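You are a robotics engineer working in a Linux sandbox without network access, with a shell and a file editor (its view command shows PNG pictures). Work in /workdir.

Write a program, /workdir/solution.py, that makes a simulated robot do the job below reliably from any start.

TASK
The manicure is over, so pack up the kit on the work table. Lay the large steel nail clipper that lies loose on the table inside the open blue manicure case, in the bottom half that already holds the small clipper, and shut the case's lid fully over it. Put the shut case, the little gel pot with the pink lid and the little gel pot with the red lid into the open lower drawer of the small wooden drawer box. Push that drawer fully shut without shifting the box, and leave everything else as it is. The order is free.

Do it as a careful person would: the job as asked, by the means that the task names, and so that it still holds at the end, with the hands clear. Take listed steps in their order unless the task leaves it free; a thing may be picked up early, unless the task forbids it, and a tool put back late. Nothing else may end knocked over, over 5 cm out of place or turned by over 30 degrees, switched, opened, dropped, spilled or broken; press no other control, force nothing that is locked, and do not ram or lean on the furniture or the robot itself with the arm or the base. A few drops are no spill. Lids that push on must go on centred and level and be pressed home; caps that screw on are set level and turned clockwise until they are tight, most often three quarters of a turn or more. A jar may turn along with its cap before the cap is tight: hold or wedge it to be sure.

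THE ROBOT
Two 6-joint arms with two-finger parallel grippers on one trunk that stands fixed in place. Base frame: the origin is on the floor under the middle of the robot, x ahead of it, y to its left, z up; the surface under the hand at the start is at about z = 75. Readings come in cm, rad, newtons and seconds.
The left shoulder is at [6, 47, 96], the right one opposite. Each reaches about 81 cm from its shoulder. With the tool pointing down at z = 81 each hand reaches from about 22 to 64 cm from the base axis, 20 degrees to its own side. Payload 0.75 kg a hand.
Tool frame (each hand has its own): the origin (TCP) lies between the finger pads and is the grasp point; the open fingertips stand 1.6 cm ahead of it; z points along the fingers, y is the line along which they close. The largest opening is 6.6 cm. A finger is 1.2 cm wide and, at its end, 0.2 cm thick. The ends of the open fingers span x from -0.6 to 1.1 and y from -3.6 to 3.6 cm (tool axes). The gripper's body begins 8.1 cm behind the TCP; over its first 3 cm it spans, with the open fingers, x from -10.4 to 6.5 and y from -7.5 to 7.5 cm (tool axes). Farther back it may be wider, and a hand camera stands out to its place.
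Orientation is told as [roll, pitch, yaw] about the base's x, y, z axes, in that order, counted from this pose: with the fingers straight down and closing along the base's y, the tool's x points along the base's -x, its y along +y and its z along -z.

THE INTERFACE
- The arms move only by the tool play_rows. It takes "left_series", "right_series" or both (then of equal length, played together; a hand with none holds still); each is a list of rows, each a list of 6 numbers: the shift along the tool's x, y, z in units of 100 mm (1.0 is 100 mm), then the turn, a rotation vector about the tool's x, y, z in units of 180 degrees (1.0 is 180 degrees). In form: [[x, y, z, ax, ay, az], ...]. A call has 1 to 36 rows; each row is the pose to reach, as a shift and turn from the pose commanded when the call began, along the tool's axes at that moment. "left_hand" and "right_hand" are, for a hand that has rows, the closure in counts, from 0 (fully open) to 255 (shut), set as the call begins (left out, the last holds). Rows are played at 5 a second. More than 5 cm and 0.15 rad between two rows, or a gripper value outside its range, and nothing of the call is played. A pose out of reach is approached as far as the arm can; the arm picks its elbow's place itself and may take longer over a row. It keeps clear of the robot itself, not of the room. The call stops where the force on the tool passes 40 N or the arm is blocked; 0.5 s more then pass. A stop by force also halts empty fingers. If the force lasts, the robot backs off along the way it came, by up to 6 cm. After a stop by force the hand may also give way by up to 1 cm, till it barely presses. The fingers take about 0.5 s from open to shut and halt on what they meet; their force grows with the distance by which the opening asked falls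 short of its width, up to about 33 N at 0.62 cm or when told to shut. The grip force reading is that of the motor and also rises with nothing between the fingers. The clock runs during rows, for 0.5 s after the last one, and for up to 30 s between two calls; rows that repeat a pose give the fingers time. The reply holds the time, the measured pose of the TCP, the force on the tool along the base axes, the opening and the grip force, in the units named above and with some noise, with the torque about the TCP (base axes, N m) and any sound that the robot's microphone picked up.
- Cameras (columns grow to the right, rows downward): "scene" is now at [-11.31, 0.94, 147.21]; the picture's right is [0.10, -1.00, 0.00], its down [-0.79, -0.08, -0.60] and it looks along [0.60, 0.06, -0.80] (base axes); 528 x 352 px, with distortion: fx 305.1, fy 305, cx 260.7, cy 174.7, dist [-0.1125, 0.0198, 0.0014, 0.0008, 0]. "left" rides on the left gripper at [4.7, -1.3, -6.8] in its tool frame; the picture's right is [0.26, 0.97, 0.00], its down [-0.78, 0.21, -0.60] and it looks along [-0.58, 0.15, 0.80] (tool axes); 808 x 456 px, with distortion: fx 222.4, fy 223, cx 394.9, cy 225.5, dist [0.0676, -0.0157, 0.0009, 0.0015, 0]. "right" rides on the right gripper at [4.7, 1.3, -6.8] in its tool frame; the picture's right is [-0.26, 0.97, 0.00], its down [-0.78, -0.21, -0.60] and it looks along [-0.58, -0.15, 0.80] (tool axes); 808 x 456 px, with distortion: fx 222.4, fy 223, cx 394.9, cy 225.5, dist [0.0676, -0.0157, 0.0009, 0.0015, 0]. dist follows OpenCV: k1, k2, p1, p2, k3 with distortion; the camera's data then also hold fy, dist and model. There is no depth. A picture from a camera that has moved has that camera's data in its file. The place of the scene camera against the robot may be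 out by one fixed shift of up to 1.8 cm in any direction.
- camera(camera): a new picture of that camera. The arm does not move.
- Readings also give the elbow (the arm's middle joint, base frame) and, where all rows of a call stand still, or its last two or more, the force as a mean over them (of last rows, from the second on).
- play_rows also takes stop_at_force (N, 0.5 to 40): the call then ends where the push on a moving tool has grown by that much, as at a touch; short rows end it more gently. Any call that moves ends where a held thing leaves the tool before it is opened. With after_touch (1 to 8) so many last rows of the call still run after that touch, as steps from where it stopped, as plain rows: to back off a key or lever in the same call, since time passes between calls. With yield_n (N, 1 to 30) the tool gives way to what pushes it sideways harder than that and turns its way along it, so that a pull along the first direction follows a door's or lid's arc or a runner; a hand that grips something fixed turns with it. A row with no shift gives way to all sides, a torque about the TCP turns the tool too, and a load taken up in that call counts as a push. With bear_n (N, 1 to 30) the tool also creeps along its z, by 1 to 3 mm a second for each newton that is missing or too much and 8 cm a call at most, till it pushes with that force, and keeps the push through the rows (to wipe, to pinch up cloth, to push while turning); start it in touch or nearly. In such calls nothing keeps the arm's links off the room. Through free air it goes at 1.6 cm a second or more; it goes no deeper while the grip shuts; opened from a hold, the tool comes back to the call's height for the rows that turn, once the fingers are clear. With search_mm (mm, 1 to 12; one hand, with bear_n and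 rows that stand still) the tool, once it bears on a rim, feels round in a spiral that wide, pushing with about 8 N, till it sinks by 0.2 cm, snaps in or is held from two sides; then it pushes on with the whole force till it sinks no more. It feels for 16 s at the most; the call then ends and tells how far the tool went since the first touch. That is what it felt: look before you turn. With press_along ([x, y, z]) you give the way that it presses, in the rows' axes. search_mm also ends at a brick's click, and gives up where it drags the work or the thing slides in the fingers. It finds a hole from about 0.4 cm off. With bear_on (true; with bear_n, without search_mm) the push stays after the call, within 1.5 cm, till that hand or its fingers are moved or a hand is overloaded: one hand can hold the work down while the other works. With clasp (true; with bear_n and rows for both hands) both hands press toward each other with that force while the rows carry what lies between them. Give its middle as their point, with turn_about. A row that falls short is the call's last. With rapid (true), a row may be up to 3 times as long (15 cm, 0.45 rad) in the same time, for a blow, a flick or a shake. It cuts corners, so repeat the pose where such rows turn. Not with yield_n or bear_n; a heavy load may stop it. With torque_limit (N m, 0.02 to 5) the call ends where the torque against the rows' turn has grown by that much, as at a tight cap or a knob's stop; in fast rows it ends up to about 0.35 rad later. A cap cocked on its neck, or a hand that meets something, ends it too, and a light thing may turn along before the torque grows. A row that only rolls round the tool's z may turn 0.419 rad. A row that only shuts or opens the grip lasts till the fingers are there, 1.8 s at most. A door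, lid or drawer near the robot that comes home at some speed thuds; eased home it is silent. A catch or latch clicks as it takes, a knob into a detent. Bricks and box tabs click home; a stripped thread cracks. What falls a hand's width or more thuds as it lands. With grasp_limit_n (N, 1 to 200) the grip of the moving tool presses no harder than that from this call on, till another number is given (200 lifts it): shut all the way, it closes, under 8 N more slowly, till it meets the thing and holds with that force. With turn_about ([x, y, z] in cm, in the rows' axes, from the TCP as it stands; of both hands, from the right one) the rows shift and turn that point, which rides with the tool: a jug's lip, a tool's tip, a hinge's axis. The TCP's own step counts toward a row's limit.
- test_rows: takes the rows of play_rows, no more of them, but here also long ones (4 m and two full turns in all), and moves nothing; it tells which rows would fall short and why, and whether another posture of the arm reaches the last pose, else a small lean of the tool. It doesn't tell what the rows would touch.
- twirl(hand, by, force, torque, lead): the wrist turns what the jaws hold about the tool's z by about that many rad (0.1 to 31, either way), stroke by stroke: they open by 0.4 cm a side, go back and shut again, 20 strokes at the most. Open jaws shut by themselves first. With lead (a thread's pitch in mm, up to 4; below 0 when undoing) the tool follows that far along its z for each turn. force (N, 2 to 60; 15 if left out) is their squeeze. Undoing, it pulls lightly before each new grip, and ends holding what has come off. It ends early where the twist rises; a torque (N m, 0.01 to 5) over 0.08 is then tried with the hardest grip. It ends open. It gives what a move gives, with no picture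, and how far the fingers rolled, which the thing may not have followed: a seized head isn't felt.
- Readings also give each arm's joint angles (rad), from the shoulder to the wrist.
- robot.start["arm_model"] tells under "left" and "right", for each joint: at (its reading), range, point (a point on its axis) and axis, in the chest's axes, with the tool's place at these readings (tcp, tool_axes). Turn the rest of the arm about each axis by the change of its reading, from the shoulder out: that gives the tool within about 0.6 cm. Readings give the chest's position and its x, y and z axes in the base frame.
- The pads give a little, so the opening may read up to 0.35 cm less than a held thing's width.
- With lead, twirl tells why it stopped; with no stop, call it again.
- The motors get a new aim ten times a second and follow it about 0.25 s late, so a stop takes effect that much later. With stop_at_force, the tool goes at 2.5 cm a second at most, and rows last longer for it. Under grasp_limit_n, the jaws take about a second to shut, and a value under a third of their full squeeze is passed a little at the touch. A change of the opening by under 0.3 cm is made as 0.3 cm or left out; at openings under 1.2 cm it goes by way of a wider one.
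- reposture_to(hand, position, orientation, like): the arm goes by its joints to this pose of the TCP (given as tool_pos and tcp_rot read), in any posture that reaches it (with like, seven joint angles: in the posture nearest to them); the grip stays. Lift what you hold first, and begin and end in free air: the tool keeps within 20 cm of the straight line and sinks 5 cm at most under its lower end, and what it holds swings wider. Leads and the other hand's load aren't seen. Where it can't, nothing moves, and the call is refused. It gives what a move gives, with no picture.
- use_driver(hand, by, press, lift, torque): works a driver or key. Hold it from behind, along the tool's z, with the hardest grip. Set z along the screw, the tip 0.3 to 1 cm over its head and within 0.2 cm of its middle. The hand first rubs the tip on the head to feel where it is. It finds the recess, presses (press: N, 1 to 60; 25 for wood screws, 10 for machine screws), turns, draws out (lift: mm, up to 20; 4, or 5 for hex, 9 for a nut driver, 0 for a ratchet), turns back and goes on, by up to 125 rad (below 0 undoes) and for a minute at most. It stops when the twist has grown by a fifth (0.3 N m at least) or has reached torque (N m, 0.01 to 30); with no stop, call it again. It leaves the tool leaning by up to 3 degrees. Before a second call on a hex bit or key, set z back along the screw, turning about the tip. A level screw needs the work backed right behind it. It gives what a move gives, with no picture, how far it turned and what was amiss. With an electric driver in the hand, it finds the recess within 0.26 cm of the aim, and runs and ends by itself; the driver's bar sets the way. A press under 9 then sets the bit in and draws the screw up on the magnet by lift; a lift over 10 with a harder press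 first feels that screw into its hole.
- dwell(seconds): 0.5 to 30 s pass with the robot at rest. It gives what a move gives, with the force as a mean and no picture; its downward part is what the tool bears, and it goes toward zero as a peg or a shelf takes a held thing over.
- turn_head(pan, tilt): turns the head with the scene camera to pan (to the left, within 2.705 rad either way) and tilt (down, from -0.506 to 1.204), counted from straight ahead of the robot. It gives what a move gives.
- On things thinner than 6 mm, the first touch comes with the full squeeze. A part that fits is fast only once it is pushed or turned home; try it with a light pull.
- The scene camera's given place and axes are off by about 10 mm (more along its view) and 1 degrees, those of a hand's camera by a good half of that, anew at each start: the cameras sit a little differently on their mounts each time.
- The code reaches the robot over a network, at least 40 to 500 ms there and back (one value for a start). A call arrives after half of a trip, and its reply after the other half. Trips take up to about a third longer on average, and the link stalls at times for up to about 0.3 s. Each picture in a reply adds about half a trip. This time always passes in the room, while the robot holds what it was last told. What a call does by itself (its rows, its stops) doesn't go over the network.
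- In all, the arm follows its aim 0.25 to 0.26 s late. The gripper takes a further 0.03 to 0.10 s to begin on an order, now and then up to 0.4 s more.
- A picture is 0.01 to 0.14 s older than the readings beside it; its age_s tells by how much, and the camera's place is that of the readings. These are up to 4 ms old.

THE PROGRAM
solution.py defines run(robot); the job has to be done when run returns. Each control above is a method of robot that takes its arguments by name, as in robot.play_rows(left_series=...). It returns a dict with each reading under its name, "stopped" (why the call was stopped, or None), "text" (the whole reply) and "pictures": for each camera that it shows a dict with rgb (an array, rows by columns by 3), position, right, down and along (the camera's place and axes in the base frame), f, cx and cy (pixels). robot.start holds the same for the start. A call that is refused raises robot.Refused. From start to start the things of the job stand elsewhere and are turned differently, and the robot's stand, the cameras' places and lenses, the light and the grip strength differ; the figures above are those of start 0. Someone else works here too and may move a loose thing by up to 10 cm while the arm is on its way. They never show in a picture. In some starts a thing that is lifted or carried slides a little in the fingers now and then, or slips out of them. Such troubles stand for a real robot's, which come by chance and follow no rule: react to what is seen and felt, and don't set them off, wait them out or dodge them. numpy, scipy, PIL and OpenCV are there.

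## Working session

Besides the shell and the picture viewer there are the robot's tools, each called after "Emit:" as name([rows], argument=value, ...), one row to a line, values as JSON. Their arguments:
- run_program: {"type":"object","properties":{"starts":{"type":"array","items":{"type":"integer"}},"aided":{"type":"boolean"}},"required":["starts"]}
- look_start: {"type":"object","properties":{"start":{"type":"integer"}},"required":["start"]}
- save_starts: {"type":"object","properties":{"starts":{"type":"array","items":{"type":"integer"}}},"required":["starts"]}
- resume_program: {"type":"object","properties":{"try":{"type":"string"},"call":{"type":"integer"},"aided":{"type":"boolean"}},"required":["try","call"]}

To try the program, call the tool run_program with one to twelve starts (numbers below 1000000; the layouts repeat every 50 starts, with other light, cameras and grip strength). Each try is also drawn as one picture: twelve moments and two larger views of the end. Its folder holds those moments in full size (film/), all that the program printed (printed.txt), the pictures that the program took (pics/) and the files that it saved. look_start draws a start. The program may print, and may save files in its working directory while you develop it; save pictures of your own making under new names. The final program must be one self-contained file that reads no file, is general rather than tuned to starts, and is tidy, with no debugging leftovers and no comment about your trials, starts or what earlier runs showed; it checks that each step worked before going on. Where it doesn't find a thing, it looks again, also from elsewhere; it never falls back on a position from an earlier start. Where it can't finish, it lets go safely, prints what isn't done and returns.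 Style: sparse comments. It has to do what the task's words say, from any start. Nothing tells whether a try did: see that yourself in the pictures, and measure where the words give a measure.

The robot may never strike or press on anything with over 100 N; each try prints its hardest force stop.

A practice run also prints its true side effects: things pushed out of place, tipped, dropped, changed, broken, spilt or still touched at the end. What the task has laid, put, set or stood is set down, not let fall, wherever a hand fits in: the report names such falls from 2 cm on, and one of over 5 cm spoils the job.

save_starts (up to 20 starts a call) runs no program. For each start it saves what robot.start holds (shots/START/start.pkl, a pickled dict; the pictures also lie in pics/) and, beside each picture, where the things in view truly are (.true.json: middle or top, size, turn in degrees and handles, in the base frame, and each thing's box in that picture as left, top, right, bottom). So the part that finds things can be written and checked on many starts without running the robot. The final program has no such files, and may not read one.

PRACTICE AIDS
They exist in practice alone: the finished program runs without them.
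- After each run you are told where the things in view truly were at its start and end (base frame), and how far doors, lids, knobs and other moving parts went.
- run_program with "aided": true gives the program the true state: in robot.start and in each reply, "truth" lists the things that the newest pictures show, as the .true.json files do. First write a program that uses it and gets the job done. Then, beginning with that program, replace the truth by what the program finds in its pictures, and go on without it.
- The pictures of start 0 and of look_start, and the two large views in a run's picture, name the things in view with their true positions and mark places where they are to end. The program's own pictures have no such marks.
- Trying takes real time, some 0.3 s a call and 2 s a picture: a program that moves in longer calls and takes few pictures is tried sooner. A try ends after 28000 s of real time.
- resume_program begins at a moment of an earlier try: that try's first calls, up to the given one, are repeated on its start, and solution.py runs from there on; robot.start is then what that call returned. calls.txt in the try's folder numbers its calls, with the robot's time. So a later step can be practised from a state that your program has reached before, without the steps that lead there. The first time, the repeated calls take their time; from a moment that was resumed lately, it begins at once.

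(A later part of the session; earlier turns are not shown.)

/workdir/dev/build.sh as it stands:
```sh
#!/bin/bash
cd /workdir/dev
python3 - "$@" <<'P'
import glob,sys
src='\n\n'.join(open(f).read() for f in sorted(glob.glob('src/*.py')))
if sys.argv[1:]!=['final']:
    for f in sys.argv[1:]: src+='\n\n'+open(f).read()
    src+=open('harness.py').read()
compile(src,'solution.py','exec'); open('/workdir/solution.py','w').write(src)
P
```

Emit:
run_program(starts=[103,131,215,1001], aided=true)

```text
start 103: the program ran to its end; ended at 306 s after 229 calls; force stops 0; side effects: none; picture: runs/032_start103/film.png
truly, at the start (base frame, cm): large nail clipper middle [33.3, -29.8, 75.1], turned 129.0 degrees; manicure case middle [45.6, -18.0, 75.7], turned 50.0 degrees; blue manicure case lid middle [42.4, -15.3, 79.1], turned to 92.3 degrees (shut 0.0, open 180.0); inside of the drawer box lower drawer top [49.8, 10.0, 76.6], turned -90.0 degrees; pink gel pot middle [42.0, 32.0, 76.0], turned -90.0 degrees; red gel pot middle [32.0, 30.0, 76.0], turned -90.0 degrees; drawer box lower drawer middle [49.5, 10.0, 77.8], slid to 14.0 (shut 0.0, open 14.5); blue set spare elastic middle [44.6, -19.1, 75.5], slid to -0.0 (shut 0.0, open 0.6); blue set large clipper elastic middle [45.7, -20.0, 75.6], slid to -0.0 (shut 0.0, open 0.6); blue case clasp button middle [48.0, -20.1, 76.2], slid to -0.0 (shut 0.0, open 0.2); blue set large nail clipper lever middle [32.9, -29.3, 75.4], turned to -0.0 degrees (shut 0.0, open 174.0); blue set large nail clipper jaw middle [33.0, -29.4, 75.3], turned to -0.0 degrees (shut 0.0, open 2.0); red gel pot lid middle [32.0, 30.0, 76.9], turned -90.0 degrees; pink gel pot lid middle [42.0, 32.0, 76.9],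 turned -90.0 degrees; drawer box upper drawer middle [63.5, 10.0, 84.4], slid to 0.0 (shut 0.0, open 14.5); silver ring middle [52.1, 33.1, 75.2], turned -90.0 degrees
truly, at the end (base frame, cm): manicure case middle [32.1, -0.8, 75.5], turned 53.0 degrees; blue manicure case lid middle [32.1, -0.8, 76.8], turned to 1.0 degrees (shut 0.0, open 180.0); inside of the drawer box lower drawer top [49.8, 10.0, 76.6], turned -90.0 degrees; pink gel pot middle [42.0, 32.0, 76.0], turned -90.0 degrees; red gel pot middle [32.0, 30.0, 76.0], turned -90.0 degrees; drawer box lower drawer middle [49.5, 10.0, 77.8], slid to 14.0 (shut 0.0, open 14.5); red gel pot lid middle [32.0, 30.0, 76.9], turned -90.0 degrees; pink gel pot lid middle [42.0, 32.0, 76.9], turned -90.0 degrees; gel brush middle [52.3, -50.1, 75.4], turned -86.0 degrees; lid middle [59.5, 32.5, 79.8], turned -70.0 degrees; soak bowl middle [57.5, 46.5, 78.4], turned -90.0 degrees; dial middle [61.0, -50.0, 79.8], turned to 0.0 degrees (shut 0.0, open 355.0); practice nail on a white stand middle [45.0, -68.0, 76.6], turned -90.0 degrees; night light switch middle [38.5, -75.0, 81.4], turned to -10.0 degrees (shut -10.0, open 10.0); blue gel pot lid middle [61.5, -39.9, 76.9], turned -76.0 degrees; body butter jar middle [59.5, 32.5, 77.5], turned -70.0 degrees
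truly, parts that move: blue manicure case lid turns from 0 (shut) to 180 (open) degrees: 92.3 at the start, -0 to 92.8 on the way, 1 at the end; drawer box lower drawer slides from 0 (shut) to 145 (open) mm: 140 at the start, 140 to 140 on the way, 140 at the end; blue set spare elastic slides from 0 (shut) to 6 (open) mm: -0 at the start, -0 to -0 on the way, -0 at the end; blue set large clipper elastic slides from 0 (shut) to 6 (open) mm: -0 at the start, -0 to 2.1 on the way, 2 at the end; blue case clasp button slides from 0 (shut) to 2 (open) mm: -0 at the start, -0 to -0 on the way, -0 at the end; blue set large nail clipper lever turns from 0 (shut) to 174 (open) degrees: -0 at the start, -0 to -0 on the way, -0 at the end; blue set large nail clipper jaw turns from 0 (shut) to 2 (open) degrees: -0 at the start, -0 to -0 on the way, -0 at the end; drawer box upper drawer slides from 0 (shut) to 145 (open) mm: 0 at the start, 0 to 0 on the way, 0 at the end
lift 1 op 5.9 grip 33.1 held [ 1.96  0.02 -0.76]
lift 2 op 5.9 grip 32.6 held [ 2.    0.01 -0.86]
lift 3 op 5.9 grip 33.3 held [ 2.08  0.01 -0.84]
lift 4 op 5.9 grip 33.5 held [ 1.98  0.01 -0.82]
lift 5 op 5.9 grip 32.7 held [ 1.86  0.01 -0.83]
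lift 6 op 5.9 grip 32.9 held [ 1.97  0.01 -0.78]
lift 7 op 5.9 grip 33.5 held [ 2.    0.01 -0.85]
lift 8 op 5.9 grip 33.4 held [ 1.94  0.01 -0.85]
Not done: putting the case into the drawer, putting the pots into the drawer, shutting the drawer (test over).

start 131: the program ran to its end; ended at 404 s after 230 calls; force stops 0; side effects: none; picture: runs/032_start131/film.png
truly, at the start (base frame, cm): large nail clipper middle [42.6, -35.4, 75.1], turned 92.0 degrees; manicure case middle [53.2, -6.0, 75.7], turned 124.0 degrees; blue manicure case lid middle [49.7, -8.3, 79.1], turned to 92.3 degrees (shut 0.0, open 180.0); inside of the drawer box lower drawer top [49.8, 20.0, 76.6], turned -90.0 degrees; pink gel pot middle [42.0, 42.0, 76.0], turned -90.0 degrees; red gel pot middle [32.0, 40.0, 76.0], turned -90.0 degrees; drawer box lower drawer middle [49.5, 20.0, 77.8], slid to 14.0 (shut 0.0, open 14.5); blue set tweezers elastic middle [50.0, -8.3, 78.8], slid to -0.0 (shut 0.0, open 0.6); blue set file elastic middle [50.2, -8.2, 77.5], slid to -0.0 (shut 0.0, open 0.6); red gel pot lid middle [32.0, 40.0, 76.9], turned -90.0 degrees; blue set small nail clipper lever middle [52.7, -7.5, 75.8], turned to -0.0 degrees (shut 0.0, open 174.0); pink gel pot lid middle [42.0, 42.0, 76.9], turned -90.0 degrees; blue set small nail clipper jaw middle [52.7, -7.6, 75.7], turned to -0.0 degrees (shut 0.0, open 2.0); blue set small clipper elastic middle [52.9, -7.9, 75.7], slid to 0.24 (shut 0.0, open 0.6); small nail clipper middle [53.0, -8.0, 75.5], turned 124.0 degrees; blue set large clipper elastic middle [55.2, -6.4, 75.6], slid to -0.0 (shut 0.0, open 0.6)
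truly, at the end (base frame, cm): manicure case middle [38.0, -0.4, 75.5], turned -178.0 degrees; blue manicure case lid middle [38.0, -0.5, 76.8], turned to 1.0 degrees (shut 0.0, open 180.0); inside of the drawer box lower drawer top [49.8, 20.0, 76.6], turned -90.0 degrees; pink gel pot middle [42.0, 42.0, 76.0], turned -90.0 degrees; red gel pot middle [32.0, 40.0, 76.0], turned -90.0 degrees; drawer box lower drawer middle [49.5, 20.0, 77.8], slid to 14.0 (shut 0.0, open 14.5); red gel pot lid middle [32.0, 40.0, 76.9], turned -90.0 degrees; pink gel pot lid middle [42.0, 42.0, 76.9], turned -90.0 degrees; night light switch middle [38.6, -65.0, 81.4], turned to -10.0 degrees (shut -10.0, open 10.0); practice nail on a white stand middle [45.0, -58.0, 76.6], turned -90.0 degrees; night light middle [38.2, -65.0, 77.3], turned -90.0 degrees; gel brush middle [52.3, -40.1, 75.4], turned -86.0 degrees; practice nail on a black stand middle [45.0, -63.0, 76.6], turned -90.0 degrees; lid middle [59.5, 42.5, 79.8], turned -70.0 degrees; dial middle [61.0, -40.0, 79.8], turned to 0.0 degrees (shut 0.0, open 355.0); trinket dish middle [56.0, -56.5, 76.2], turned -90.0 degrees
truly, parts that move: blue manicure case lid turns from 0 (shut) to 180 (open) degrees: 92.3 at the start, -0 to 92.3 on the way, 1 at the end; drawer box lower drawer slides from 0 (shut) to 145 (open) mm: 140 at the start, 140 to 140 on the way, 140 at the end; blue set tweezers elastic slides from 0 (shut) to 6 (open) mm: -0 at the start, -0 to -0 on the way, -0 at the end; blue set file elastic slides from 0 (shut) to 6 (open) mm: -0 at the start, -0 to -0 on the way, -0 at the end; blue set small nail clipper lever turns from 0 (shut) to 174 (open) degrees: -0 at the start, -0 to -0 on the way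, -0 at the end; blue set small nail clipper jaw turns from 0 (shut) to 2 (open) degrees: -0 at the start, -0 to -0 on the way, -0 at the end; blue set small clipper elastic slides from 0 (shut) to 6 (open) mm: 2.4 at the start, 2.4 to 2.4 on the way, 2.4 at the end; blue set large clipper elastic slides from 0 (shut) to 6 (open) mm: -0 at the start, -0 to 2.1 on the way, 2 at the end
lift 1 op 5.92 grip 33.1 held [ 2.01  0.03 -0.81]
lift 2 op 5.92 grip 32.4 held [ 2.29  0.03 -0.94]
lift 3 op 5.92 grip 32.8 held [ 2.18  0.02 -0.96]
lift 4 op 5.92 grip 33.0 held [ 2.    0.03 -0.74]
lift 5 op 5.92 grip 33.7 held [ 2.06  0.03 -0.83]
lift 6 op 5.88 grip 33.5 held [ 2.09  0.04 -1.02]
lift 7 op 5.92 grip 33.2 held [ 2.12  0.02 -0.76]
lift 8 op 5.92 grip 33.1 Trying again: the left arm was stopped: stopped in row 6 (left hand): the held thing left the tool; the commanded pose is now the measured one.
Not done: putting the case into the drawer, putting the pots into the drawer, shutting the drawer (test over).

start 215: the program ran to its end; ended at 383 s after 240 calls; force stops 0; side effects: none; picture: runs/032_start215/film.png
truly, at the start (base frame, cm): manicure case middle [44.4, 0.7, 75.6], turned 174.0 degrees; blue manicure case lid middle [44.0, -3.3, 79.1], turned to 93.1 degrees (shut 0.0, open 180.0); inside of the drawer box lower drawer top [44.8, 15.0, 76.6], turned -90.0 degrees; pink gel pot middle [37.0, 37.0, 76.0], turned -90.0 degrees; red gel pot middle [27.0, 35.0, 76.0], turned -90.0 degrees; drawer box lower drawer middle [44.5, 15.0, 77.8], slid to 14.0 (shut 0.0, open 14.5); blue set pusher elastic middle [44.2, -3.3, 81.0], slid to -0.0 (shut 0.0, open 0.6); blue set ear pick elastic middle [44.2, -3.2, 80.0], slid to -0.0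 (shut 0.0, open 0.6); blue set tweezers elastic middle [44.2, -3.1, 78.8], slid to -0.0 (shut 0.0, open 0.6); drawer box upper drawer middle [58.5, 15.0, 84.4], slid to 0.0 (shut 0.0, open 14.5); pink gel pot lid middle [37.0, 37.0, 76.9], turned -90.0 degrees; red gel pot lid middle [27.0, 35.0, 76.9], turned -90.0 degrees; blue set file elastic middle [44.2, -3.0, 77.5], slid to -0.0 (shut 0.0, open 0.6); blue set small nail clipper lever middle [45.3, -0.7, 75.8], turned to -0.0 degrees (shut 0.0, open 174.0); blue set small nail clipper jaw middle [45.4, -0.7, 75.6], turned to -0.0 degrees (shut 0.0, open 2.0); blue set small clipper elastic middle [45.7, -0.7, 75.7], slid to 0.24 (shut 0.0, open 0.6)
truly, at the end (base frame, cm): manicure case middle [29.2, 0.3, 75.5], turned 57.0 degrees; blue manicure case lid middle [29.2, 0.3, 76.8], turned to 1.0 degrees (shut 0.0, open 180.0); inside of the drawer box lower drawer top [44.8, 15.0, 76.6], turned -90.0 degrees; pink gel pot middle [37.0, 37.0, 76.0], turned -90.0 degrees; red gel pot middle [27.0, 35.0, 76.0], turned -90.0 degrees; drawer box lower drawer middle [44.5, 15.0, 77.8], slid to 14.0 (shut 0.0, open 14.5); red gel pot lid middle [27.0, 35.0, 76.9], turned -90.0 degrees; pink gel pot lid middle [37.0, 37.0, 76.9], turned -90.0 degrees; gel brush middle [47.3, -45.0, 75.4], turned -86.0 degrees; lid middle [54.5, 37.5, 79.8], turned -70.0 degrees; dial middle [56.0, -45.0, 79.8], turned to 0.0 degrees (shut 0.0, open 355.0); practice nail on a white stand middle [40.0, -63.0, 76.6], turned -90.0 degrees; night light switch middle [33.6, -70.0, 81.4], turned to -10.0 degrees (shut -10.0, open 10.0); body butter jar middle [54.5, 37.5, 77.5], turned -70.0 degrees; kitchen timer middle [56.0, -45.0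, 76.7], turned -90.0 degrees; soak bowl middle [52.5, 51.5, 78.4], turned -90.0 degrees
truly, parts that move: blue manicure case lid turns from 0 (shut) to 180 (open) degrees: 93.1 at the start, -0 to 96.9 on the way, 1 at the end; drawer box lower drawer slides from 0 (shut) to 145 (open) mm: 140 at the start, 140 to 140 on the way, 140 at the end; blue set pusher elastic slides from 0 (shut) to 6 (open) mm: -0 at the start, -0 to -0 on the way, -0 at the end; blue set ear pick elastic slides from 0 (shut) to 6 (open) mm: -0 at the start, -0 to -0 on the way, -0 at the end; blue set tweezers elastic slides from 0 (shut) to 6 (open) mm: -0 at the start, -0 to -0 on the way, -0 at the end; drawer box upper drawer slides from 0 (shut) to 145 (open) mm: 0 at the start, 0 to 0 on the way, 0 at the end; blue set file elastic slides from 0 (shut) to 6 (open) mm: -0 at the start, -0 to -0 on the way, -0 at the end; blue set small nail clipper lever turns from 0 (shut) to 174 (open) degrees: -0 at the start, -0 to -0 on the way, -0 at the end
lift 1 op 5.92 grip 33.0 held [-1.76 -0.   -0.87]
lift 2 op 5.92 grip 32.7 held [-1.82 -0.02 -0.88]
lift 3 op 5.92 grip 33.6 held [-2.04 -0.03 -0.77]
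lift 4 op 5.92 grip 32.5 held [-2.05 -0.03 -0.72]
lift 5 op 5.92 grip 32.3 held [-1.97 -0.05 -0.8 ]
lift 6 op 5.92 grip 33.0 held [-1.95 -0.03 -0.76]
lift 7 op 5.92 grip 33.1 held [-1.95 -0.02 -0.81]
lift 8 op 5.88 grip 32.9 held [-1.92 -0.   -0.99]
Not done: putting the case into the drawer, putting the pots into the drawer, shutting the drawer (test over).

start 1001: the program ran to its end; ended at 410 s after 257 calls; force stops 0; side effects: none; picture: runs/032_start1001/film.png
truly, at the start (base frame, cm): large nail clipper middle [44.0, -33.6, 75.1], turned 159.0 degrees; manicure case middle [43.8, -10.9, 75.7], turned 32.0 degrees; blue manicure case lid middle [41.5, -7.3, 79.1], turned to 92.3 degrees (shut 0.0, open 180.0); inside of the drawer box lower drawer top [44.8, 15.0, 76.6], turned -90.0 degrees; pink gel pot middle [37.0, 37.0, 76.0], turned -90.0 degrees; red gel pot middle [27.0, 35.0, 76.0], turned -90.0 degrees; drawer box lower drawer middle [44.5, 15.0, 77.8], slid to 14.0 (shut 0.0, open 14.5); blue set small nail clipper lever middle [42.2, -10.3, 75.8], turned to -0.0 degrees (shut 0.0, open 174.0); blue set small clipper elastic middle [41.8, -10.5, 75.7], slid to 0.24 (shut 0.0, open 0.6); blue set small nail clipper jaw middle [42.1, -10.3, 75.7], turned to -0.0 degrees (shut 0.0, open 2.0); blue set spare elastic middle [42.5, -11.6, 75.5], slid to -0.0 (shut 0.0, open 0.6); blue set large clipper elastic middle [43.3, -12.8, 75.6], slid to -0.0 (shut 0.0, open 0.6); drawer box upper drawer middle [58.5, 15.0, 84.4], slid to 0.0 (shut 0.0, open 14.5); blue case clasp button middle [45.5, -13.6, 76.2], slid to -0.0 (shut 0.0, open 0.2); pink gel pot lid middle [37.0, 37.0, 76.9], turned -90.0 degrees; small drawer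 box middle [61.0, 15.0, 82.1], turned -90.0 degrees
truly, at the end (base frame, cm): manicure case middle [30.2, -0.7, 75.5], turned 88.0 degrees; blue manicure case lid middle [30.1, -0.7, 76.8], turned to 1.0 degrees (shut 0.0, open 180.0); inside of the drawer box lower drawer top [44.8, 15.0, 76.6], turned -90.0 degrees; pink gel pot middle [37.0, 37.0, 76.0], turned -90.0 degrees; red gel pot middle [27.0, 35.0, 76.0], turned -90.0 degrees; drawer box lower drawer middle [44.5, 15.0, 77.8], slid to 14.0 (shut 0.0, open 14.5); red gel pot lid middle [27.0, 35.0, 76.9], turned -90.0 degrees; pink gel pot lid middle [37.0, 37.0, 76.9], turned -90.0 degrees; gel brush middle [47.3, -45.1, 75.4], turned -86.0 degrees; lid middle [54.5, 37.5, 79.8], turned -70.0 degrees; dial middle [56.0, -45.0, 79.8], turned to 0.0 degrees (shut 0.0, open 355.0); practice nail on a white stand middle [40.0, -63.0, 76.6], turned -90.0 degrees; night light switch middle [33.6, -70.0, 81.4], turned to -10.0 degrees (shut -10.0, open 10.0); body butter jar middle [54.5, 37.5, 77.5], turned -70.0 degrees; soak bowl middle [52.5, 51.5, 78.4], turned -90.0 degrees; kitchen timer middle [56.0, -45.0, 76.7], turned -90.0 degrees
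truly, parts that move: blue manicure case lid turns from 0 (shut) to 180 (open) degrees: 92.3 at the start, 0.5 to 92.3 on the way, 1 at the end; drawer box lower drawer slides from 0 (shut) to 145 (open) mm: 140 at the start, 140 to 140 on the way, 140 at the end; blue set small nail clipper lever turns from 0 (shut) to 174 (open) degrees: -0 at the start, -0 to -0 on the way, -0 at the end; blue set small clipper elastic slides from 0 (shut) to 6 (open) mm: 2.4 at the start, 2.4 to 2.4 on the way, 2.4 at the end; blue set small nail clipper jaw turns from 0 (shut) to 2 (open) degrees: -0 at the start, -0 to -0 on the way, -0 at the end; blue set spare elastic slides from 0 (shut) to 6 (open) mm: -0 at the start, -0 to -0 on the way, -0 at the end; blue set large clipper elastic slides from 0 (shut) to 6 (open) mm: -0 at the start, -0 to 2 on the way, 2 at the end; drawer box upper drawer slides from 0 (shut) to 145 (open) mm: 0 at the start, 0 to 0 on the way, 0 at the end
Trying again: the right arm was stopped: stopped in row 6 (right hand): the held thing left the tool; the commanded pose is now the measured one.
lift 1 op 5.93 grip 30.4 held [-1.75  0.02 -0.75]
lift 2 op 5.93 grip 30.2 held [-1.87  0.01 -0.8 ]
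lift 3 op 5.93 grip 29.7 held [-1.63 -0.01 -0.84]
lift 4 op 5.93 grip 30.0 held [-1.82 -0.   -0.96]
lift 5 op 5.93 grip 29.9 held [-1.95 -0.02 -0.62]
lift 6 op 5.93 grip 29.6 held [-1.8  -0.   -0.93]
lift 7 op 5.93 grip 30.1 held [-1.83 -0.01 -0.68]
lift 8 op 5.93 grip 30.0 held [-1.7  -0.02 -0.74]
Not done: putting the case into the drawer, putting the pots into the drawer, shutting the drawer (test over).
```

```bash
cd /workdir/runs; for r in 032_start131 032_start1001; do echo "== $r"; grep -n -m1 -B9 -A4 "held thing left" $r/out.txt | cut -c1-200; done; echo; grep -B2 "op 5.9[0-9]*$" 032_start131/out.txt | grep -B1 "l 4 .*op 5.9" | grep "play l 4" | cut -c1-120; cd ../dev; ./build.sh final; cmp ../solution.py final_a.py && echo final restored
```

```text
== 032_start131
482-219 camera left
483-  = fit_shut_case (Case([38.63  0.48] yaw 179.1 lid 0 fl 75.0 s 0.86), [ 0.    0.   -0.02])
484-220 play l 4 377.8 [36.28, 0.46, 80.09] [ -1  -4 179] F [ 4 -5  6] op 6.6
485-221 camera left
486-  = fit_shut_case (Case([38.69  0.53] yaw 179.3 lid 0 fl 75.0 s 0.85), [ 0.   -0.    0.01])
487-222 play l 6 380.7 [36.29, 0.41, 77.37] [ -1  -4 179] F [ 1 -3  5] op 6.6
488-223 play l 4 382.7 [36.32, 0.4, 77.29] [ -1  -4 180] F [ 12 -19   9] op 5.92
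489-      T manicure case [38.4, -0.5, 75.5] -178.0 0
490-      T icure case lid [38.4, -0.5, 76.8] 0.9
491:224 play l 7 385.0 [36.49, 0.38, 83.08] [  0  -3 180] F [0 0 3] op 0.0 stopped in row 6 (left hand): the held thing left the tool; the commanded pose is now the measured one
492-      T manicure case [38.0, -0.4, 75.5] -178.0 0
493-      T icure case lid [38.0, -0.5, 76.8] 1.0
494->> let_go .
495-225 play l 4 387.0 [36.51, 0.37, 83.08] [  0  -3 180] F [-8 13  1] op 1.21
== 032_start1001
142-77 camera right
143-  = fit_shut_case (Case([ 35.25 -24.73] yaw 33.5 lid 0 fl 75.0 s 0.86), [0.   0.   0.02])
144-78 play r 1 139.0 [37.11, -23.34, 79.81] [ 2  0 34] F [ 8  6 -6] op 6.58
145-79 play r 6 141.1 [37.1, -23.56, 77.17] [ 2  0 34] F [-2  0  5] op 6.58
146-80 play r 4 142.9 [37.12, -23.58, 77.13] [ 2  0 34] F [3 3 8] op 5.93
147->> set_case . R[-2.13  0.24 -0.33] Case([30.  0.] yaw 90.0 lid 0 fl 75.0 s 0.00) 2.50
148-81 play r 2 144.2 [37.09, -23.66, 78.69] [ 2  0 34] F [  1   0 -10] op 5.93
149-      T manicure case [35.4, -24.8, 77.1] 33.0 0
150-      T icure case lid [35.4, -24.7, 78.3] 1.0
151:82 play r 20 146.9 [34.77, -15.2, 79.21] [ 2  0 52] F [-2 -3  0] op 0.0 stopped in row 6 (right hand): the held thing left the tool; the commanded pose is now the measured one
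152-      T manicure case [34.5, -21.0, 75.5] 43.0 0
153-      T icure case lid [34.5, -21.0, 76.8] 1.0
154-!! set_case Stopped('the right arm was stopped: stopped in row 6 (right hand): the held thing left the tool; the commanded pose is now the measured one')
155-!! hand_over Stopped('the right arm was stopped: stopped in row 6 (right hand): the held thing left the tool; the commanded pose is now the measured one')

96 play l 4 188.4 [35.8, 1.13, 77.29] [  -1   -5 -180] F [-3  3  6] op 5.92
114 play l 4 216.2 [35.58, 1.06, 77.14] [  -1   -5 -179] F [  6 -10   6] op 5.92
117 play l 4 221.2 [35.64, 1.14, 79.32] [  -1   -4 -179] F [ 2 -2  5] op 5.92
132 play l 4 244.4 [35.84, 0.83, 77.15] [  -2   -4 -180] F [-15  21   5] op 5.92
135 play l 4 249.2 [35.78, 0.55, 79.18] [ -2  -4 180] F [ 4 -3  4] op 5.92
151 play l 4 273.0 [36.13, 0.74, 77.37] [  -1   -4 -180] F [-1  0  6] op 5.92
154 play l 4 277.8 [36.07, 0.77, 79.23] [  -1   -4 -180] F [ 4 -5  5] op 5.92
168 play l 4 299.0 [36.19, 0.67, 77.25] [ -1  -4 180] F [ 5 -7  8] op 5.92
205 play l 4 354.9 [36.26, 0.56, 77.29] [ -1  -4 179] F [ 12 -17   9] op 5.92
208 play l 4 359.9 [36.24, 0.5, 79.02] [ -1  -4 180] F [ 3 -5  4] op 5.92
223 play l 4 382.7 [36.32, 0.4, 77.29] [ -1  -4 180] F [ 12 -19   9] op 5.92
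final restored
```

Emit:
run_program(starts=[5017,5018,5019,5021,5022,5023,5025,5026,5028,5029,5030,5032])

```text
start 5017: the program ran to its end; ended at 340 s after 194 calls; force stops 1, the hardest at 40 N; side effects: none; picture: runs/033_start5017/film.png
truly, at the start (base frame, cm): large nail clipper middle [30.5, -42.1, 75.1], turned -39.0 degrees; manicure case middle [30.8, -18.1, 75.7], turned 164.0 degrees; blue manicure case lid middle [29.6, -22.1, 79.1], turned to 92.3 degrees (shut 0.0, open 180.0); inside of the drawer box lower drawer top [39.8, 15.0, 76.6], turned -90.0 degrees; pink gel pot middle [32.0, 37.0, 76.0], turned -90.0 degrees; drawer box lower drawer middle [39.5, 15.0, 77.8], slid to 14.0 (shut 0.0, open 14.5); drawer box upper drawer middle [53.5, 15.0, 84.4], slid to 0.0 (shut 0.0, open 14.5); blue set ear pick elastic middle [29.8, -22.0, 79.9], slid to -0.0 (shut 0.0, open 0.6); blue set tweezers elastic middle [29.9, -21.9, 78.8], slid to -0.0 (shut 0.0, open 0.6); blue set file elastic middle [29.9, -21.8, 77.5], slid to -0.0 (shut 0.0, open 0.6); small drawer box middle [56.0, 15.0, 82.1], turned -90.0 degrees; blue case clasp button middle [31.6, -15.0, 76.2], slid to -0.0 (shut 0.0, open 0.2); blue set large clipper elastic middle [32.5, -17.2, 75.6], slid to -0.0 (shut 0.0, open 0.6); blue set small nail clipper lever middle [31.4, -19.6, 75.8], turned to -0.0 degrees (shut 0.0, open 174.0); blue set small clipper elastic middle [31.8, -19.8, 75.7], slid to 0.24 (shut 0.0, open 0.6); blue set spare elastic middle [32.1, -18.5, 75.5], slid to -0.0 (shut 0.0, open 0.6)
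truly, at the end (base frame, cm): drawer box lower drawer middle [53.5, 15.0, 77.8], slid to 0.0 (shut 0.0, open 14.5); gold ring middle [41.0, 40.7, 75.2], turned -90.0 degrees; silver ring middle [42.1, 38.1, 75.2], turned -90.0 degrees; gel brush middle [42.3, -45.1, 75.4], turned -86.0 degrees; lid middle [49.5, 37.5, 79.8], turned -70.0 degrees; dial middle [51.0, -45.0, 79.8], turned to 0.0 degrees (shut 0.0, open 355.0); body butter jar middle [49.5, 37.5, 77.5], turned -70.0 degrees; soak bowl middle [47.5, 51.5, 78.4], turned -90.0 degrees; kitchen timer middle [51.0, -45.0, 76.7], turned -90.0 degrees; blue gel pot lid middle [51.5, -34.9, 76.9], turned -76.0 degrees; practice nail on a white stand middle [35.0, -63.0, 76.6], turned -90.0 degrees; blue gel pot middle [51.5, -34.9, 76.0], turned -76.0 degrees; night light switch middle [28.6, -70.0, 81.4], turned to -10.0 degrees (shut -10.0, open 10.0); brush pot middle [54.5, -53.5, 79.9], turned -90.0 degrees; trinket dish middle [46.0, -61.5, 76.2], turned -90.0 degrees; night light middle [28.2, -70.0, 77.3], turned -90.0 degrees
truly, parts that move: blue manicure case lid turns from 0 (shut) to 180 (open) degrees: 92.3 at the start, 0.5 to 93.8 on the way, 1 at the end; drawer box lower drawer slides from 0 (shut) to 145 (open) mm: 140 at the start, -0 to 140 on the way, 0 at the end; drawer box upper drawer slides from 0 (shut) to 145 (open) mm: 0 at the start, 0 to 0 on the way, 0 at the end; blue set ear pick elastic slides from 0 (shut) to 6 (open) mm: -0 at the start, -0 to -0 on the way, -0 at the end; blue set tweezers elastic slides from 0 (shut) to 6 (open) mm: -0 at the start, -0 to -0 on the way, -0 at the end; blue set file elastic slides from 0 (shut) to 6 (open) mm: -0 at the start, -0 to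 -0 on the way, -0 at the end; blue case clasp button slides from 0 (shut) to 2 (open) mm: -0 at the start, -0 to -0 on the way, -0 at the end; blue set large clipper elastic slides from 0 (shut) to 6 (open) mm: -0 at the start, -0 to 2 on the way, 2 at the end
Trying again: the right arm was stopped: stopped in row 1 (right hand): the force on the tool passed its limit at 40 N (the readings are from after the stop); the commanded pose is now the measured one.

start 5018: the program ran to its end; ended at 383 s after 175 calls; force stops 0; side effects: none; picture: runs/033_start5018/film.png
truly, at the start (base frame, cm): large nail clipper middle [37.2, -34.1, 75.1], turned 174.0 degrees; manicure case middle [46.6, -17.5, 75.7], turned -72.0 degrees; blue manicure case lid middle [50.6, -16.2, 79.1], turned to 92.3 degrees (shut 0.0, open 180.0); inside of the drawer box lower drawer top [44.8, 15.0, 76.6], turned -90.0 degrees; pink gel pot middle [37.0, 37.0, 76.0], turned -90.0 degrees; red gel pot middle [27.0, 35.0, 76.0], turned -90.0 degrees; drawer box lower drawer middle [44.5, 15.0, 77.8], slid to 14.0 (shut 0.0, open 14.5); blue set pusher elastic middle [50.5, -16.0, 81.0], slid to -0.0 (shut 0.0, open 0.6); blue set ear pick elastic middle [50.4, -16.0, 79.9], slid to -0.0 (shut 0.0, open 0.6); blue set tweezers elastic middle [50.3, -16.1, 78.8], slid to -0.0 (shut 0.0, open 0.6); blue case clasp button middle [43.6, -18.4, 76.2], slid to -0.0 (shut 0.0, open 0.2); blue set large clipper elastic middle [44.9, -16.5, 75.6], slid to -0.0 (shut 0.0, open 0.6); blue set file elastic middle [50.2, -16.1, 77.5], slid to -0.0 (shut 0.0, open 0.6); blue set spare elastic middle [46.2, -16.1, 75.5], slid to -0.0 (shut 0.0, open 0.6); blue set small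 clipper elastic middle [47.4, -15.7, 75.7], slid to 0.24 (shut 0.0, open 0.6); blue set small nail clipper lever middle [47.6, -16.1, 75.8], turned to -0.0 degrees (shut 0.0, open 174.0)
truly, at the end (base frame, cm): drawer box lower drawer middle [58.5, 15.0, 77.8], slid to 0.0 (shut 0.0, open 14.5); gold ring middle [46.0, 40.7, 75.2], turned -90.0 degrees; gel brush middle [47.3, -45.0, 75.4], turned -86.0 degrees; silver ring middle [47.1, 38.1, 75.2], turned -90.0 degrees; lid middle [54.5, 37.5, 79.8], turned -70.0 degrees; dial middle [56.0, -45.0, 79.8], turned to 0.0 degrees (shut 0.0, open 355.0); practice nail on a white stand middle [40.0, -63.0, 76.6], turned -90.0 degrees; night light switch middle [33.6, -70.0, 81.4], turned to -10.0 degrees (shut -10.0, open 10.0); body butter jar middle [54.5, 37.5, 77.5], turned -70.0 degrees; kitchen timer middle [56.0, -45.0, 76.7], turned -90.0 degrees; soak bowl middle [52.5, 51.5, 78.4], turned -90.0 degrees; night light middle [33.2, -70.0, 77.3], turned -90.0 degrees; blue gel pot lid middle [56.5, -34.9, 76.9], turned -76.0 degrees; blue gel pot middle [56.5, -34.9, 76.0], turned -76.0 degrees; practice nail on a black stand middle [40.0, -68.0, 76.6], turned -90.0 degrees; trinket dish middle [51.0, -61.5, 76.2], turned -90.0 degrees
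truly, parts that move: blue manicure case lid turns from 0 (shut) to 180 (open) degrees: 92.3 at the start, -0 to 94.7 on the way, 1 at the end; drawer box lower drawer slides from 0 (shut) to 145 (open) mm: 140 at the start, -0 to 140 on the way, 0 at the end; blue set pusher elastic slides from 0 (shut) to 6 (open) mm: -0 at the start, -0 to -0 on the way, -0 at the end; blue set ear pick elastic slides from 0 (shut) to 6 (open) mm: -0 at the start, -0 to -0 on the way, -0 at the end; blue set tweezers elastic slides from 0 (shut) to 6 (open) mm: -0 at the start, -0 to -0 on the way, -0 at the end; blue case clasp button slides from 0 (shut) to 2 (open) mm: -0 at the start, -0 to -0 on the way, -0 at the end; blue set large clipper elastic slides from 0 (shut) to 6 (open) mm: -0 at the start, -0 to 2.1 on the way, 2 at the end; blue set file elastic slides from 0 (shut) to 6 (open) mm: -0 at the start, -0 to -0 on the way, -0 at the end

start 5019: the program ran to its end; ended at 332 s after 166 calls; force stops 0; side effects: none; picture: runs/033_start5019/film.png
truly, at the start (base frame, cm): large nail clipper middle [54.7, -31.4, 75.1], turned -2.0 degrees; manicure case middle [53.2, -17.4, 75.7], turned 172.0 degrees; blue manicure case lid middle [52.5, -21.5, 79.1], turned to 92.3 degrees (shut 0.0, open 180.0); inside of the drawer box lower drawer top [49.8, 10.0, 76.6], turned -90.0 degrees; pink gel pot middle [42.0, 32.0, 76.0], turned -90.0 degrees; red gel pot middle [32.0, 30.0, 76.0], turned -90.0 degrees; drawer box lower drawer middle [49.5, 10.0, 77.8], slid to 14.0 (shut 0.0, open 14.5); blue set pusher elastic middle [52.7, -21.6, 81.0], slid to -0.0 (shut 0.0, open 0.6); blue set ear pick elastic middle [52.8, -21.4, 79.9],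 slid to -0.0 (shut 0.0, open 0.6); blue set tweezers elastic middle [52.8, -21.3, 78.8], slid to -0.0 (shut 0.0, open 0.6); blue set file elastic middle [52.8, -21.2, 77.5], slid to -0.0 (shut 0.0, open 0.6); blue case clasp button middle [53.6, -14.3, 76.2], slid to -0.0 (shut 0.0, open 0.2); blue set small nail clipper lever middle [54.0, -18.9, 75.8], turned to -0.0 degrees (shut 0.0, open 174.0); blue set small nail clipper jaw middle [54.1, -18.9, 75.7], turned to -0.0 degrees (shut 0.0, open 2.0); blue set small clipper elastic middle [54.4, -18.9, 75.7], slid to 0.24 (shut 0.0, open 0.6); blue set spare elastic middle [54.6, -17.6, 75.5], slid to -0.0 (shut 0.0, open 0.6)
truly, at the end (base frame, cm): drawer box lower drawer middle [63.4, 10.0, 77.8], slid to 0.05 (shut 0.0, open 14.5); gold ring middle [51.0, 35.7, 75.2], turned -90.0 degrees; gel brush middle [52.3, -50.1, 75.4], turned -86.0 degrees; silver ring middle [52.1, 33.1, 75.2], turned -90.0 degrees; lid middle [59.5, 32.5, 79.8], turned -70.0 degrees; soak bowl middle [57.5, 46.5, 78.4], turned -90.0 degrees; dial middle [61.0, -50.0, 79.8], turned to 0.0 degrees (shut 0.0, open 355.0); practice nail on a white stand middle [45.0, -68.0, 76.6], turned -90.0 degrees; night light switch middle [38.5, -75.0, 81.4], turned to -10.0 degrees (shut -10.0, open 10.0); body butter jar middle [59.5, 32.5, 77.5], turned -70.0 degrees; blue gel pot lid middle [61.5, -39.9, 76.9], turned -76.0 degrees; kitchen timer middle [61.0, -50.0, 76.7], turned -90.0 degrees; blue gel pot middle [61.5, -39.9, 76.0], turned -76.0 degrees; night light middle [38.2, -75.0, 77.3], turned -90.0 degrees; practice nail on a black stand middle [45.0, -73.0, 76.6], turned -90.0 degrees; trinket dish middle [56.0, -66.5, 76.2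], turned -90.0 degrees
truly, parts that move: blue manicure case lid turns from 0 (shut) to 180 (open) degrees: 92.3 at the start, -0 to 93.7 on the way, 1 at the end; drawer box lower drawer slides from 0 (shut) to 145 (open) mm: 140 at the start, 0.5 to 140 on the way, 0.5 at the end; blue set pusher elastic slides from 0 (shut) to 6 (open) mm: -0 at the start, -0 to -0 on the way, -0 at the end; blue set ear pick elastic slides from 0 (shut) to 6 (open) mm: -0 at the start, -0 to -0 on the way, -0 at the end; blue set tweezers elastic slides from 0 (shut) to 6 (open) mm: -0 at the start, -0 to -0 on the way, -0 at the end; blue set file elastic slides from 0 (shut) to 6 (open) mm: -0 at the start, -0 to -0 on the way, -0 at the end; blue case clasp button slides from 0 (shut) to 2 (open) mm: -0 at the start, -0 to -0 on the way, -0 at the end; blue set small nail clipper lever turns from 0 (shut) to 174 (open) degrees: -0 at the start, -0 to -0 on the way, -0 at the end

start 5021: the program ran to its end; ended at 324 s after 186 calls; force stops 0; side effects: none; picture: runs/033_start5021/film.png
truly, at the start (base frame, cm): large nail clipper middle [45.1, -32.2, 75.1], turned 173.0 degrees; manicure case middle [28.9, -29.6, 75.7], turned -111.0 degrees; blue manicure case lid middle [32.8, -31.1, 79.1], turned to 92.3 degrees (shut 0.0, open 180.0); inside of the drawer box lower drawer top [44.8, 10.0, 76.6], turned -90.0 degrees; pink gel pot middle [37.0, 32.0, 76.0], turned -90.0 degrees; red gel pot middle [27.0, 30.0, 76.0], turned -90.0 degrees; drawer box lower drawer middle [44.5, 10.0, 77.8], slid to 14.0 (shut 0.0, open 14.5); blue set ear pick elastic middle [32.7, -30.8, 79.9], slid to -0.0 (shut 0.0, open 0.6); drawer box upper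 drawer middle [58.5, 10.0, 84.4], slid to 0.0 (shut 0.0, open 14.5); blue set tweezers elastic middle [32.6, -30.8, 78.8], slid to -0.0 (shut 0.0, open 0.6); blue set file elastic middle [32.5, -30.8, 77.5], slid to -0.0 (shut 0.0, open 0.6); red gel pot lid middle [27.0, 30.0, 76.9], turned -90.0 degrees; pink gel pot lid middle [37.0, 32.0, 76.9], turned -90.0 degrees; blue set small clipper elastic middle [30.6, -28.7, 75.7], slid to 0.24 (shut 0.0, open 0.6); blue set small nail clipper lever middle [30.5, -29.1, 75.8], turned to -0.0 degrees (shut 0.0, open 174.0); blue set small nail clipper jaw middle [30.5, -29.0, 75.7], turned to -0.0 degrees (shut 0.0, open 2.0)
truly, at the end (base frame, cm): drawer box lower drawer middle [58.5, 10.0, 77.8], slid to 0.02 (shut 0.0, open 14.5); gold ring middle [46.0, 35.7, 75.2], turned -90.0 degrees; gel brush middle [47.3, -50.1, 75.4], turned -86.0 degrees; silver ring middle [47.1, 33.1, 75.2], turned -90.0 degrees; lid middle [54.5, 32.5, 79.8], turned -70.0 degrees; soak bowl middle [52.5, 46.5, 78.4], turned -90.0 degrees; dial middle [56.0, -50.0, 79.8], turned to 0.0 degrees (shut 0.0, open 355.0); body butter jar middle [54.5, 32.5, 77.5], turned -70.0 degrees; blue gel pot lid middle [56.5, -39.9, 76.9], turned -76.0 degrees; kitchen timer middle [56.0, -50.0, 76.7], turned -90.0 degrees; blue gel pot middle [56.5, -39.9, 76.0], turned -76.0 degrees; practice nail on a white stand middle [40.0, -68.0, 76.6], turned -90.0 degrees; night light switch middle [33.5, -75.0, 81.4], turned to -10.0 degrees (shut -10.0, open 10.0); night light middle [33.2, -75.0, 77.3], turned -90.0 degrees; brush pot middle [59.5, -58.5, 79.9], turned -90.0 degrees; trinket dish middle [51.0, -66.5, 76.2], turned -90.0 degrees
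truly, parts that move: blue manicure case lid turns from 0 (shut) to 180 (open) degrees: 92.3 at the start, -0 to 93.6 on the way, 1 at the end; drawer box lower drawer slides from 0 (shut) to 145 (open) mm: 140 at the start, 0.2 to 140 on the way, 0.2 at the end; blue set ear pick elastic slides from 0 (shut) to 6 (open) mm: -0 at the start, -0 to -0 on the way, -0 at the end; drawer box upper drawer slides from 0 (shut) to 145 (open) mm: 0 at the start, 0 to 0 on the way, 0 at the end; blue set tweezers elastic slides from 0 (shut) to 6 (open) mm: -0 at the start, -0 to -0 on the way, -0 at the end; blue set file elastic slides from 0 (shut) to 6 (open) mm: -0 at the start, -0 to -0 on the way, -0 at the end; blue set small clipper elastic slides from 0 (shut) to 6 (open) mm: 2.4 at the start, 2.4 to 2.4 on the way, 2.4 at the end; blue set small nail clipper lever turns from 0 (shut) to 174 (open) degrees: -0 at the start, -0 to -0 on the way, -0 at the end

start 5022: the program ran to its end; ended at 372 s after 187 calls; force stops 0; side effects: none; picture: runs/033_start5022/film.png
truly, at the start (base frame, cm): large nail clipper middle [32.9, -22.1, 75.1], turned -92.0 degrees; manicure case middle [50.2, -11.5, 75.7], turned -142.0 degrees; blue manicure case lid middle [52.7, -14.7, 79.1], turned to 92.3 degrees (shut 0.0, open 180.0); inside of the drawer box lower drawer top [44.8, 10.0, 76.6], turned -90.0 degrees; pink gel pot middle [37.0, 32.0, 76.0], turned -90.0 degrees; red gel pot middle [27.0, 30.0, 76.0], turned -90.0 degrees; drawer box lower drawer middle [44.5, 10.0, 77.8], slid to 14.0 (shut 0.0, open 14.5); blue set pusher elastic middle [52.9, -14.6, 81.0], slid to -0.0 (shut 0.0, open 0.6); blue set ear pick elastic middle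 [52.8, -14.5, 79.9], slid to -0.0 (shut 0.0, open 0.6); blue case clasp button middle [48.2, -9.0, 76.2], slid to -0.0 (shut 0.0, open 0.2); blue set tweezers elastic middle [52.8, -14.4, 78.8], slid to -0.0 (shut 0.0, open 0.6); blue set file elastic middle [52.7, -14.3, 77.5], slid to -0.0 (shut 0.0, open 0.6); pink gel pot lid middle [37.0, 32.0, 76.9], turned -90.0 degrees; blue set large clipper elastic middle [50.4, -9.5, 75.6], slid to -0.0 (shut 0.0, open 0.6); blue set small nail clipper lever middle [51.8, -11.9, 75.8], turned to -0.0 degrees (shut 0.0, open 174.0); blue set spare elastic middle [51.3, -10.6, 75.5], slid to -0.0 (shut 0.0, open 0.6)
truly, at the end (base frame, cm): drawer box lower drawer middle [58.5, 10.0, 77.8], slid to 0.01 (shut 0.0, open 14.5); gold ring middle [46.0, 35.7, 75.2], turned -90.0 degrees; silver ring middle [47.1, 33.1, 75.2], turned -90.0 degrees; gel brush middle [47.3, -50.1, 75.4], turned -86.0 degrees; lid middle [54.5, 32.5, 79.8], turned -70.0 degrees; soak bowl middle [52.5, 46.5, 78.4], turned -90.0 degrees; dial middle [56.0, -50.0, 79.8], turned to 0.0 degrees (shut 0.0, open 355.0); body butter jar middle [54.5, 32.5, 77.5], turned -70.0 degrees; blue gel pot lid middle [56.5, -39.9, 76.9], turned -76.0 degrees; kitchen timer middle [56.0, -50.0, 76.7], turned -90.0 degrees; blue gel pot middle [56.5, -39.9, 76.0], turned -76.0 degrees; practice nail on a white stand middle [40.0, -68.0, 76.6], turned -90.0 degrees; night light switch middle [33.5, -75.0, 81.4], turned to -10.0 degrees (shut -10.0, open 10.0); brush pot middle [59.5, -58.5, 79.9], turned -90.0 degrees; night light middle [33.2, -75.0, 77.3], turned -90.0 degrees; kettle switch middle [63.8, -46.8, 78.8], turned to 0.0 degrees (shut 0.0, open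 14.0)
truly, parts that move: blue manicure case lid turns from 0 (shut) to 180 (open) degrees: 92.3 at the start, -0 to 92.3 on the way, 1 at the end; drawer box lower drawer slides from 0 (shut) to 145 (open) mm: 140 at the start, 0.1 to 140 on the way, 0.1 at the end; blue set pusher elastic slides from 0 (shut) to 6 (open) mm: -0 at the start, -0 to -0 on the way, -0 at the end; blue set ear pick elastic slides from 0 (shut) to 6 (open) mm: -0 at the start, -0 to -0 on the way, -0 at the end; blue case clasp button slides from 0 (shut) to 2 (open) mm: -0 at the start, -0 to -0 on the way, -0 at the end; blue set tweezers elastic slides from 0 (shut) to 6 (open) mm: -0 at the start, -0 to -0 on the way, -0 at the end; blue set file elastic slides from 0 (shut) to 6 (open) mm: -0 at the start, -0 to -0 on the way, -0 at the end; blue set large clipper elastic slides from 0 (shut) to 6 (open) mm: -0 at the start, -0 to 2.1 on the way, 2 at the end

start 5023: the program ran to its end; ended at 316 s after 171 calls; force stops 0; side effects: none; picture: runs/033_start5023/film.png
truly, at the start (base frame, cm): large nail clipper middle [56.5, -27.5, 75.1], turned 25.0 degrees; manicure case middle [37.5, -26.1, 75.7], turned 96.0 degrees; blue manicure case lid middle [33.4, -26.5, 79.1], turned to 92.3 degrees (shut 0.0, open 180.0); inside of the drawer box lower drawer top [49.8, 10.0, 76.6], turned -90.0 degrees; pink gel pot middle [42.0, 32.0, 76.0], turned -90.0 degrees; red gel pot middle [32.0, 30.0, 76.0], turned -90.0 degrees; drawer box lower drawer middle [49.5, 10.0, 77.8], slid to 14.0 (shut 0.0, open 14.5); blue case clasp button middle [40.7, -25.7, 76.2], slid to -0.0 (shut 0.0, open 0.2); blue set small nail clipper lever middle [36.3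, -27.2, 75.8], turned to -0.0 degrees (shut 0.0, open 174.0); blue set small nail clipper jaw middle [36.3, -27.3, 75.7], turned to -0.0 degrees (shut 0.0, open 2.0); blue set small clipper elastic middle [36.4, -27.7, 75.7], slid to 0.24 (shut 0.0, open 0.6); blue set large clipper elastic middle [39.0, -27.4, 75.6], slid to -0.0 (shut 0.0, open 0.6); blue set spare elastic middle [37.7, -27.5, 75.5], slid to -0.0 (shut 0.0, open 0.6); small nail clipper middle [36.4, -27.8, 75.5], turned 96.0 degrees; red gel pot lid middle [32.0, 30.0, 76.9], turned -90.0 degrees; pink gel pot lid middle [42.0, 32.0, 76.9], turned -90.0 degrees
truly, at the end (base frame, cm): drawer box lower drawer middle [63.5, 10.0, 77.8], slid to 0.0 (shut 0.0, open 14.5); gold ring middle [51.0, 35.7, 75.2], turned -90.0 degrees; gel brush middle [52.3, -50.1, 75.4], turned -86.0 degrees; silver ring middle [52.1, 33.1, 75.2], turned -90.0 degrees; lid middle [59.5, 32.5, 79.8], turned -70.0 degrees; soak bowl middle [57.5, 46.5, 78.4], turned -90.0 degrees; dial middle [61.0, -50.0, 79.8], turned to 0.0 degrees (shut 0.0, open 355.0); practice nail on a white stand middle [45.0, -68.0, 76.6], turned -90.0 degrees; blue gel pot lid middle [61.5, -39.9, 76.9], turned -76.0 degrees; night light switch middle [38.5, -75.0, 81.4], turned to -10.0 degrees (shut -10.0, open 10.0); body butter jar middle [59.5, 32.5, 77.5], turned -70.0 degrees; kitchen timer middle [61.0, -50.0, 76.7], turned -90.0 degrees; blue gel pot middle [61.5, -39.9, 76.0], turned -76.0 degrees; night light middle [38.2, -75.0, 77.3], turned -90.0 degrees; practice nail on a black stand middle [45.0, -73.0, 76.6], turned -90.0 degrees; trinket dish middle [56.0, -66.5, 76.2], turned -90.0 degrees
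truly, parts that move: blue manicure case lid turns from 0 (shut) to 180 (open) degrees: 92.3 at the start, 0.6 to 94.5 on the way, 1 at the end; drawer box lower drawer slides from 0 (shut) to 145 (open) mm: 140 at the start, -0 to 140 on the way, 0 at the end; blue case clasp button slides from 0 (shut) to 2 (open) mm: -0 at the start, -0 to -0 on the way, -0 at the end; blue set small nail clipper lever turns from 0 (shut) to 174 (open) degrees: -0 at the start, -0 to -0 on the way, -0 at the end; blue set small nail clipper jaw turns from 0 (shut) to 2 (open) degrees: -0 at the start, -0 to -0 on the way, -0 at the end; blue set small clipper elastic slides from 0 (shut) to 6 (open) mm: 2.4 at the start, 2.4 to 2.4 on the way, 2.4 at the end; blue set large clipper elastic slides from 0 (shut) to 6 (open) mm: -0 at the start, -0 to 2.1 on the way, 2 at the end; blue set spare elastic slides from 0 (shut) to 6 (open) mm: -0 at the start, -0 to -0 on the way, -0 at the end

start 5025: the program ran to its end; ended at 336 s after 175 calls; force stops 0; side effects: none; picture: runs/033_start5025/film.png
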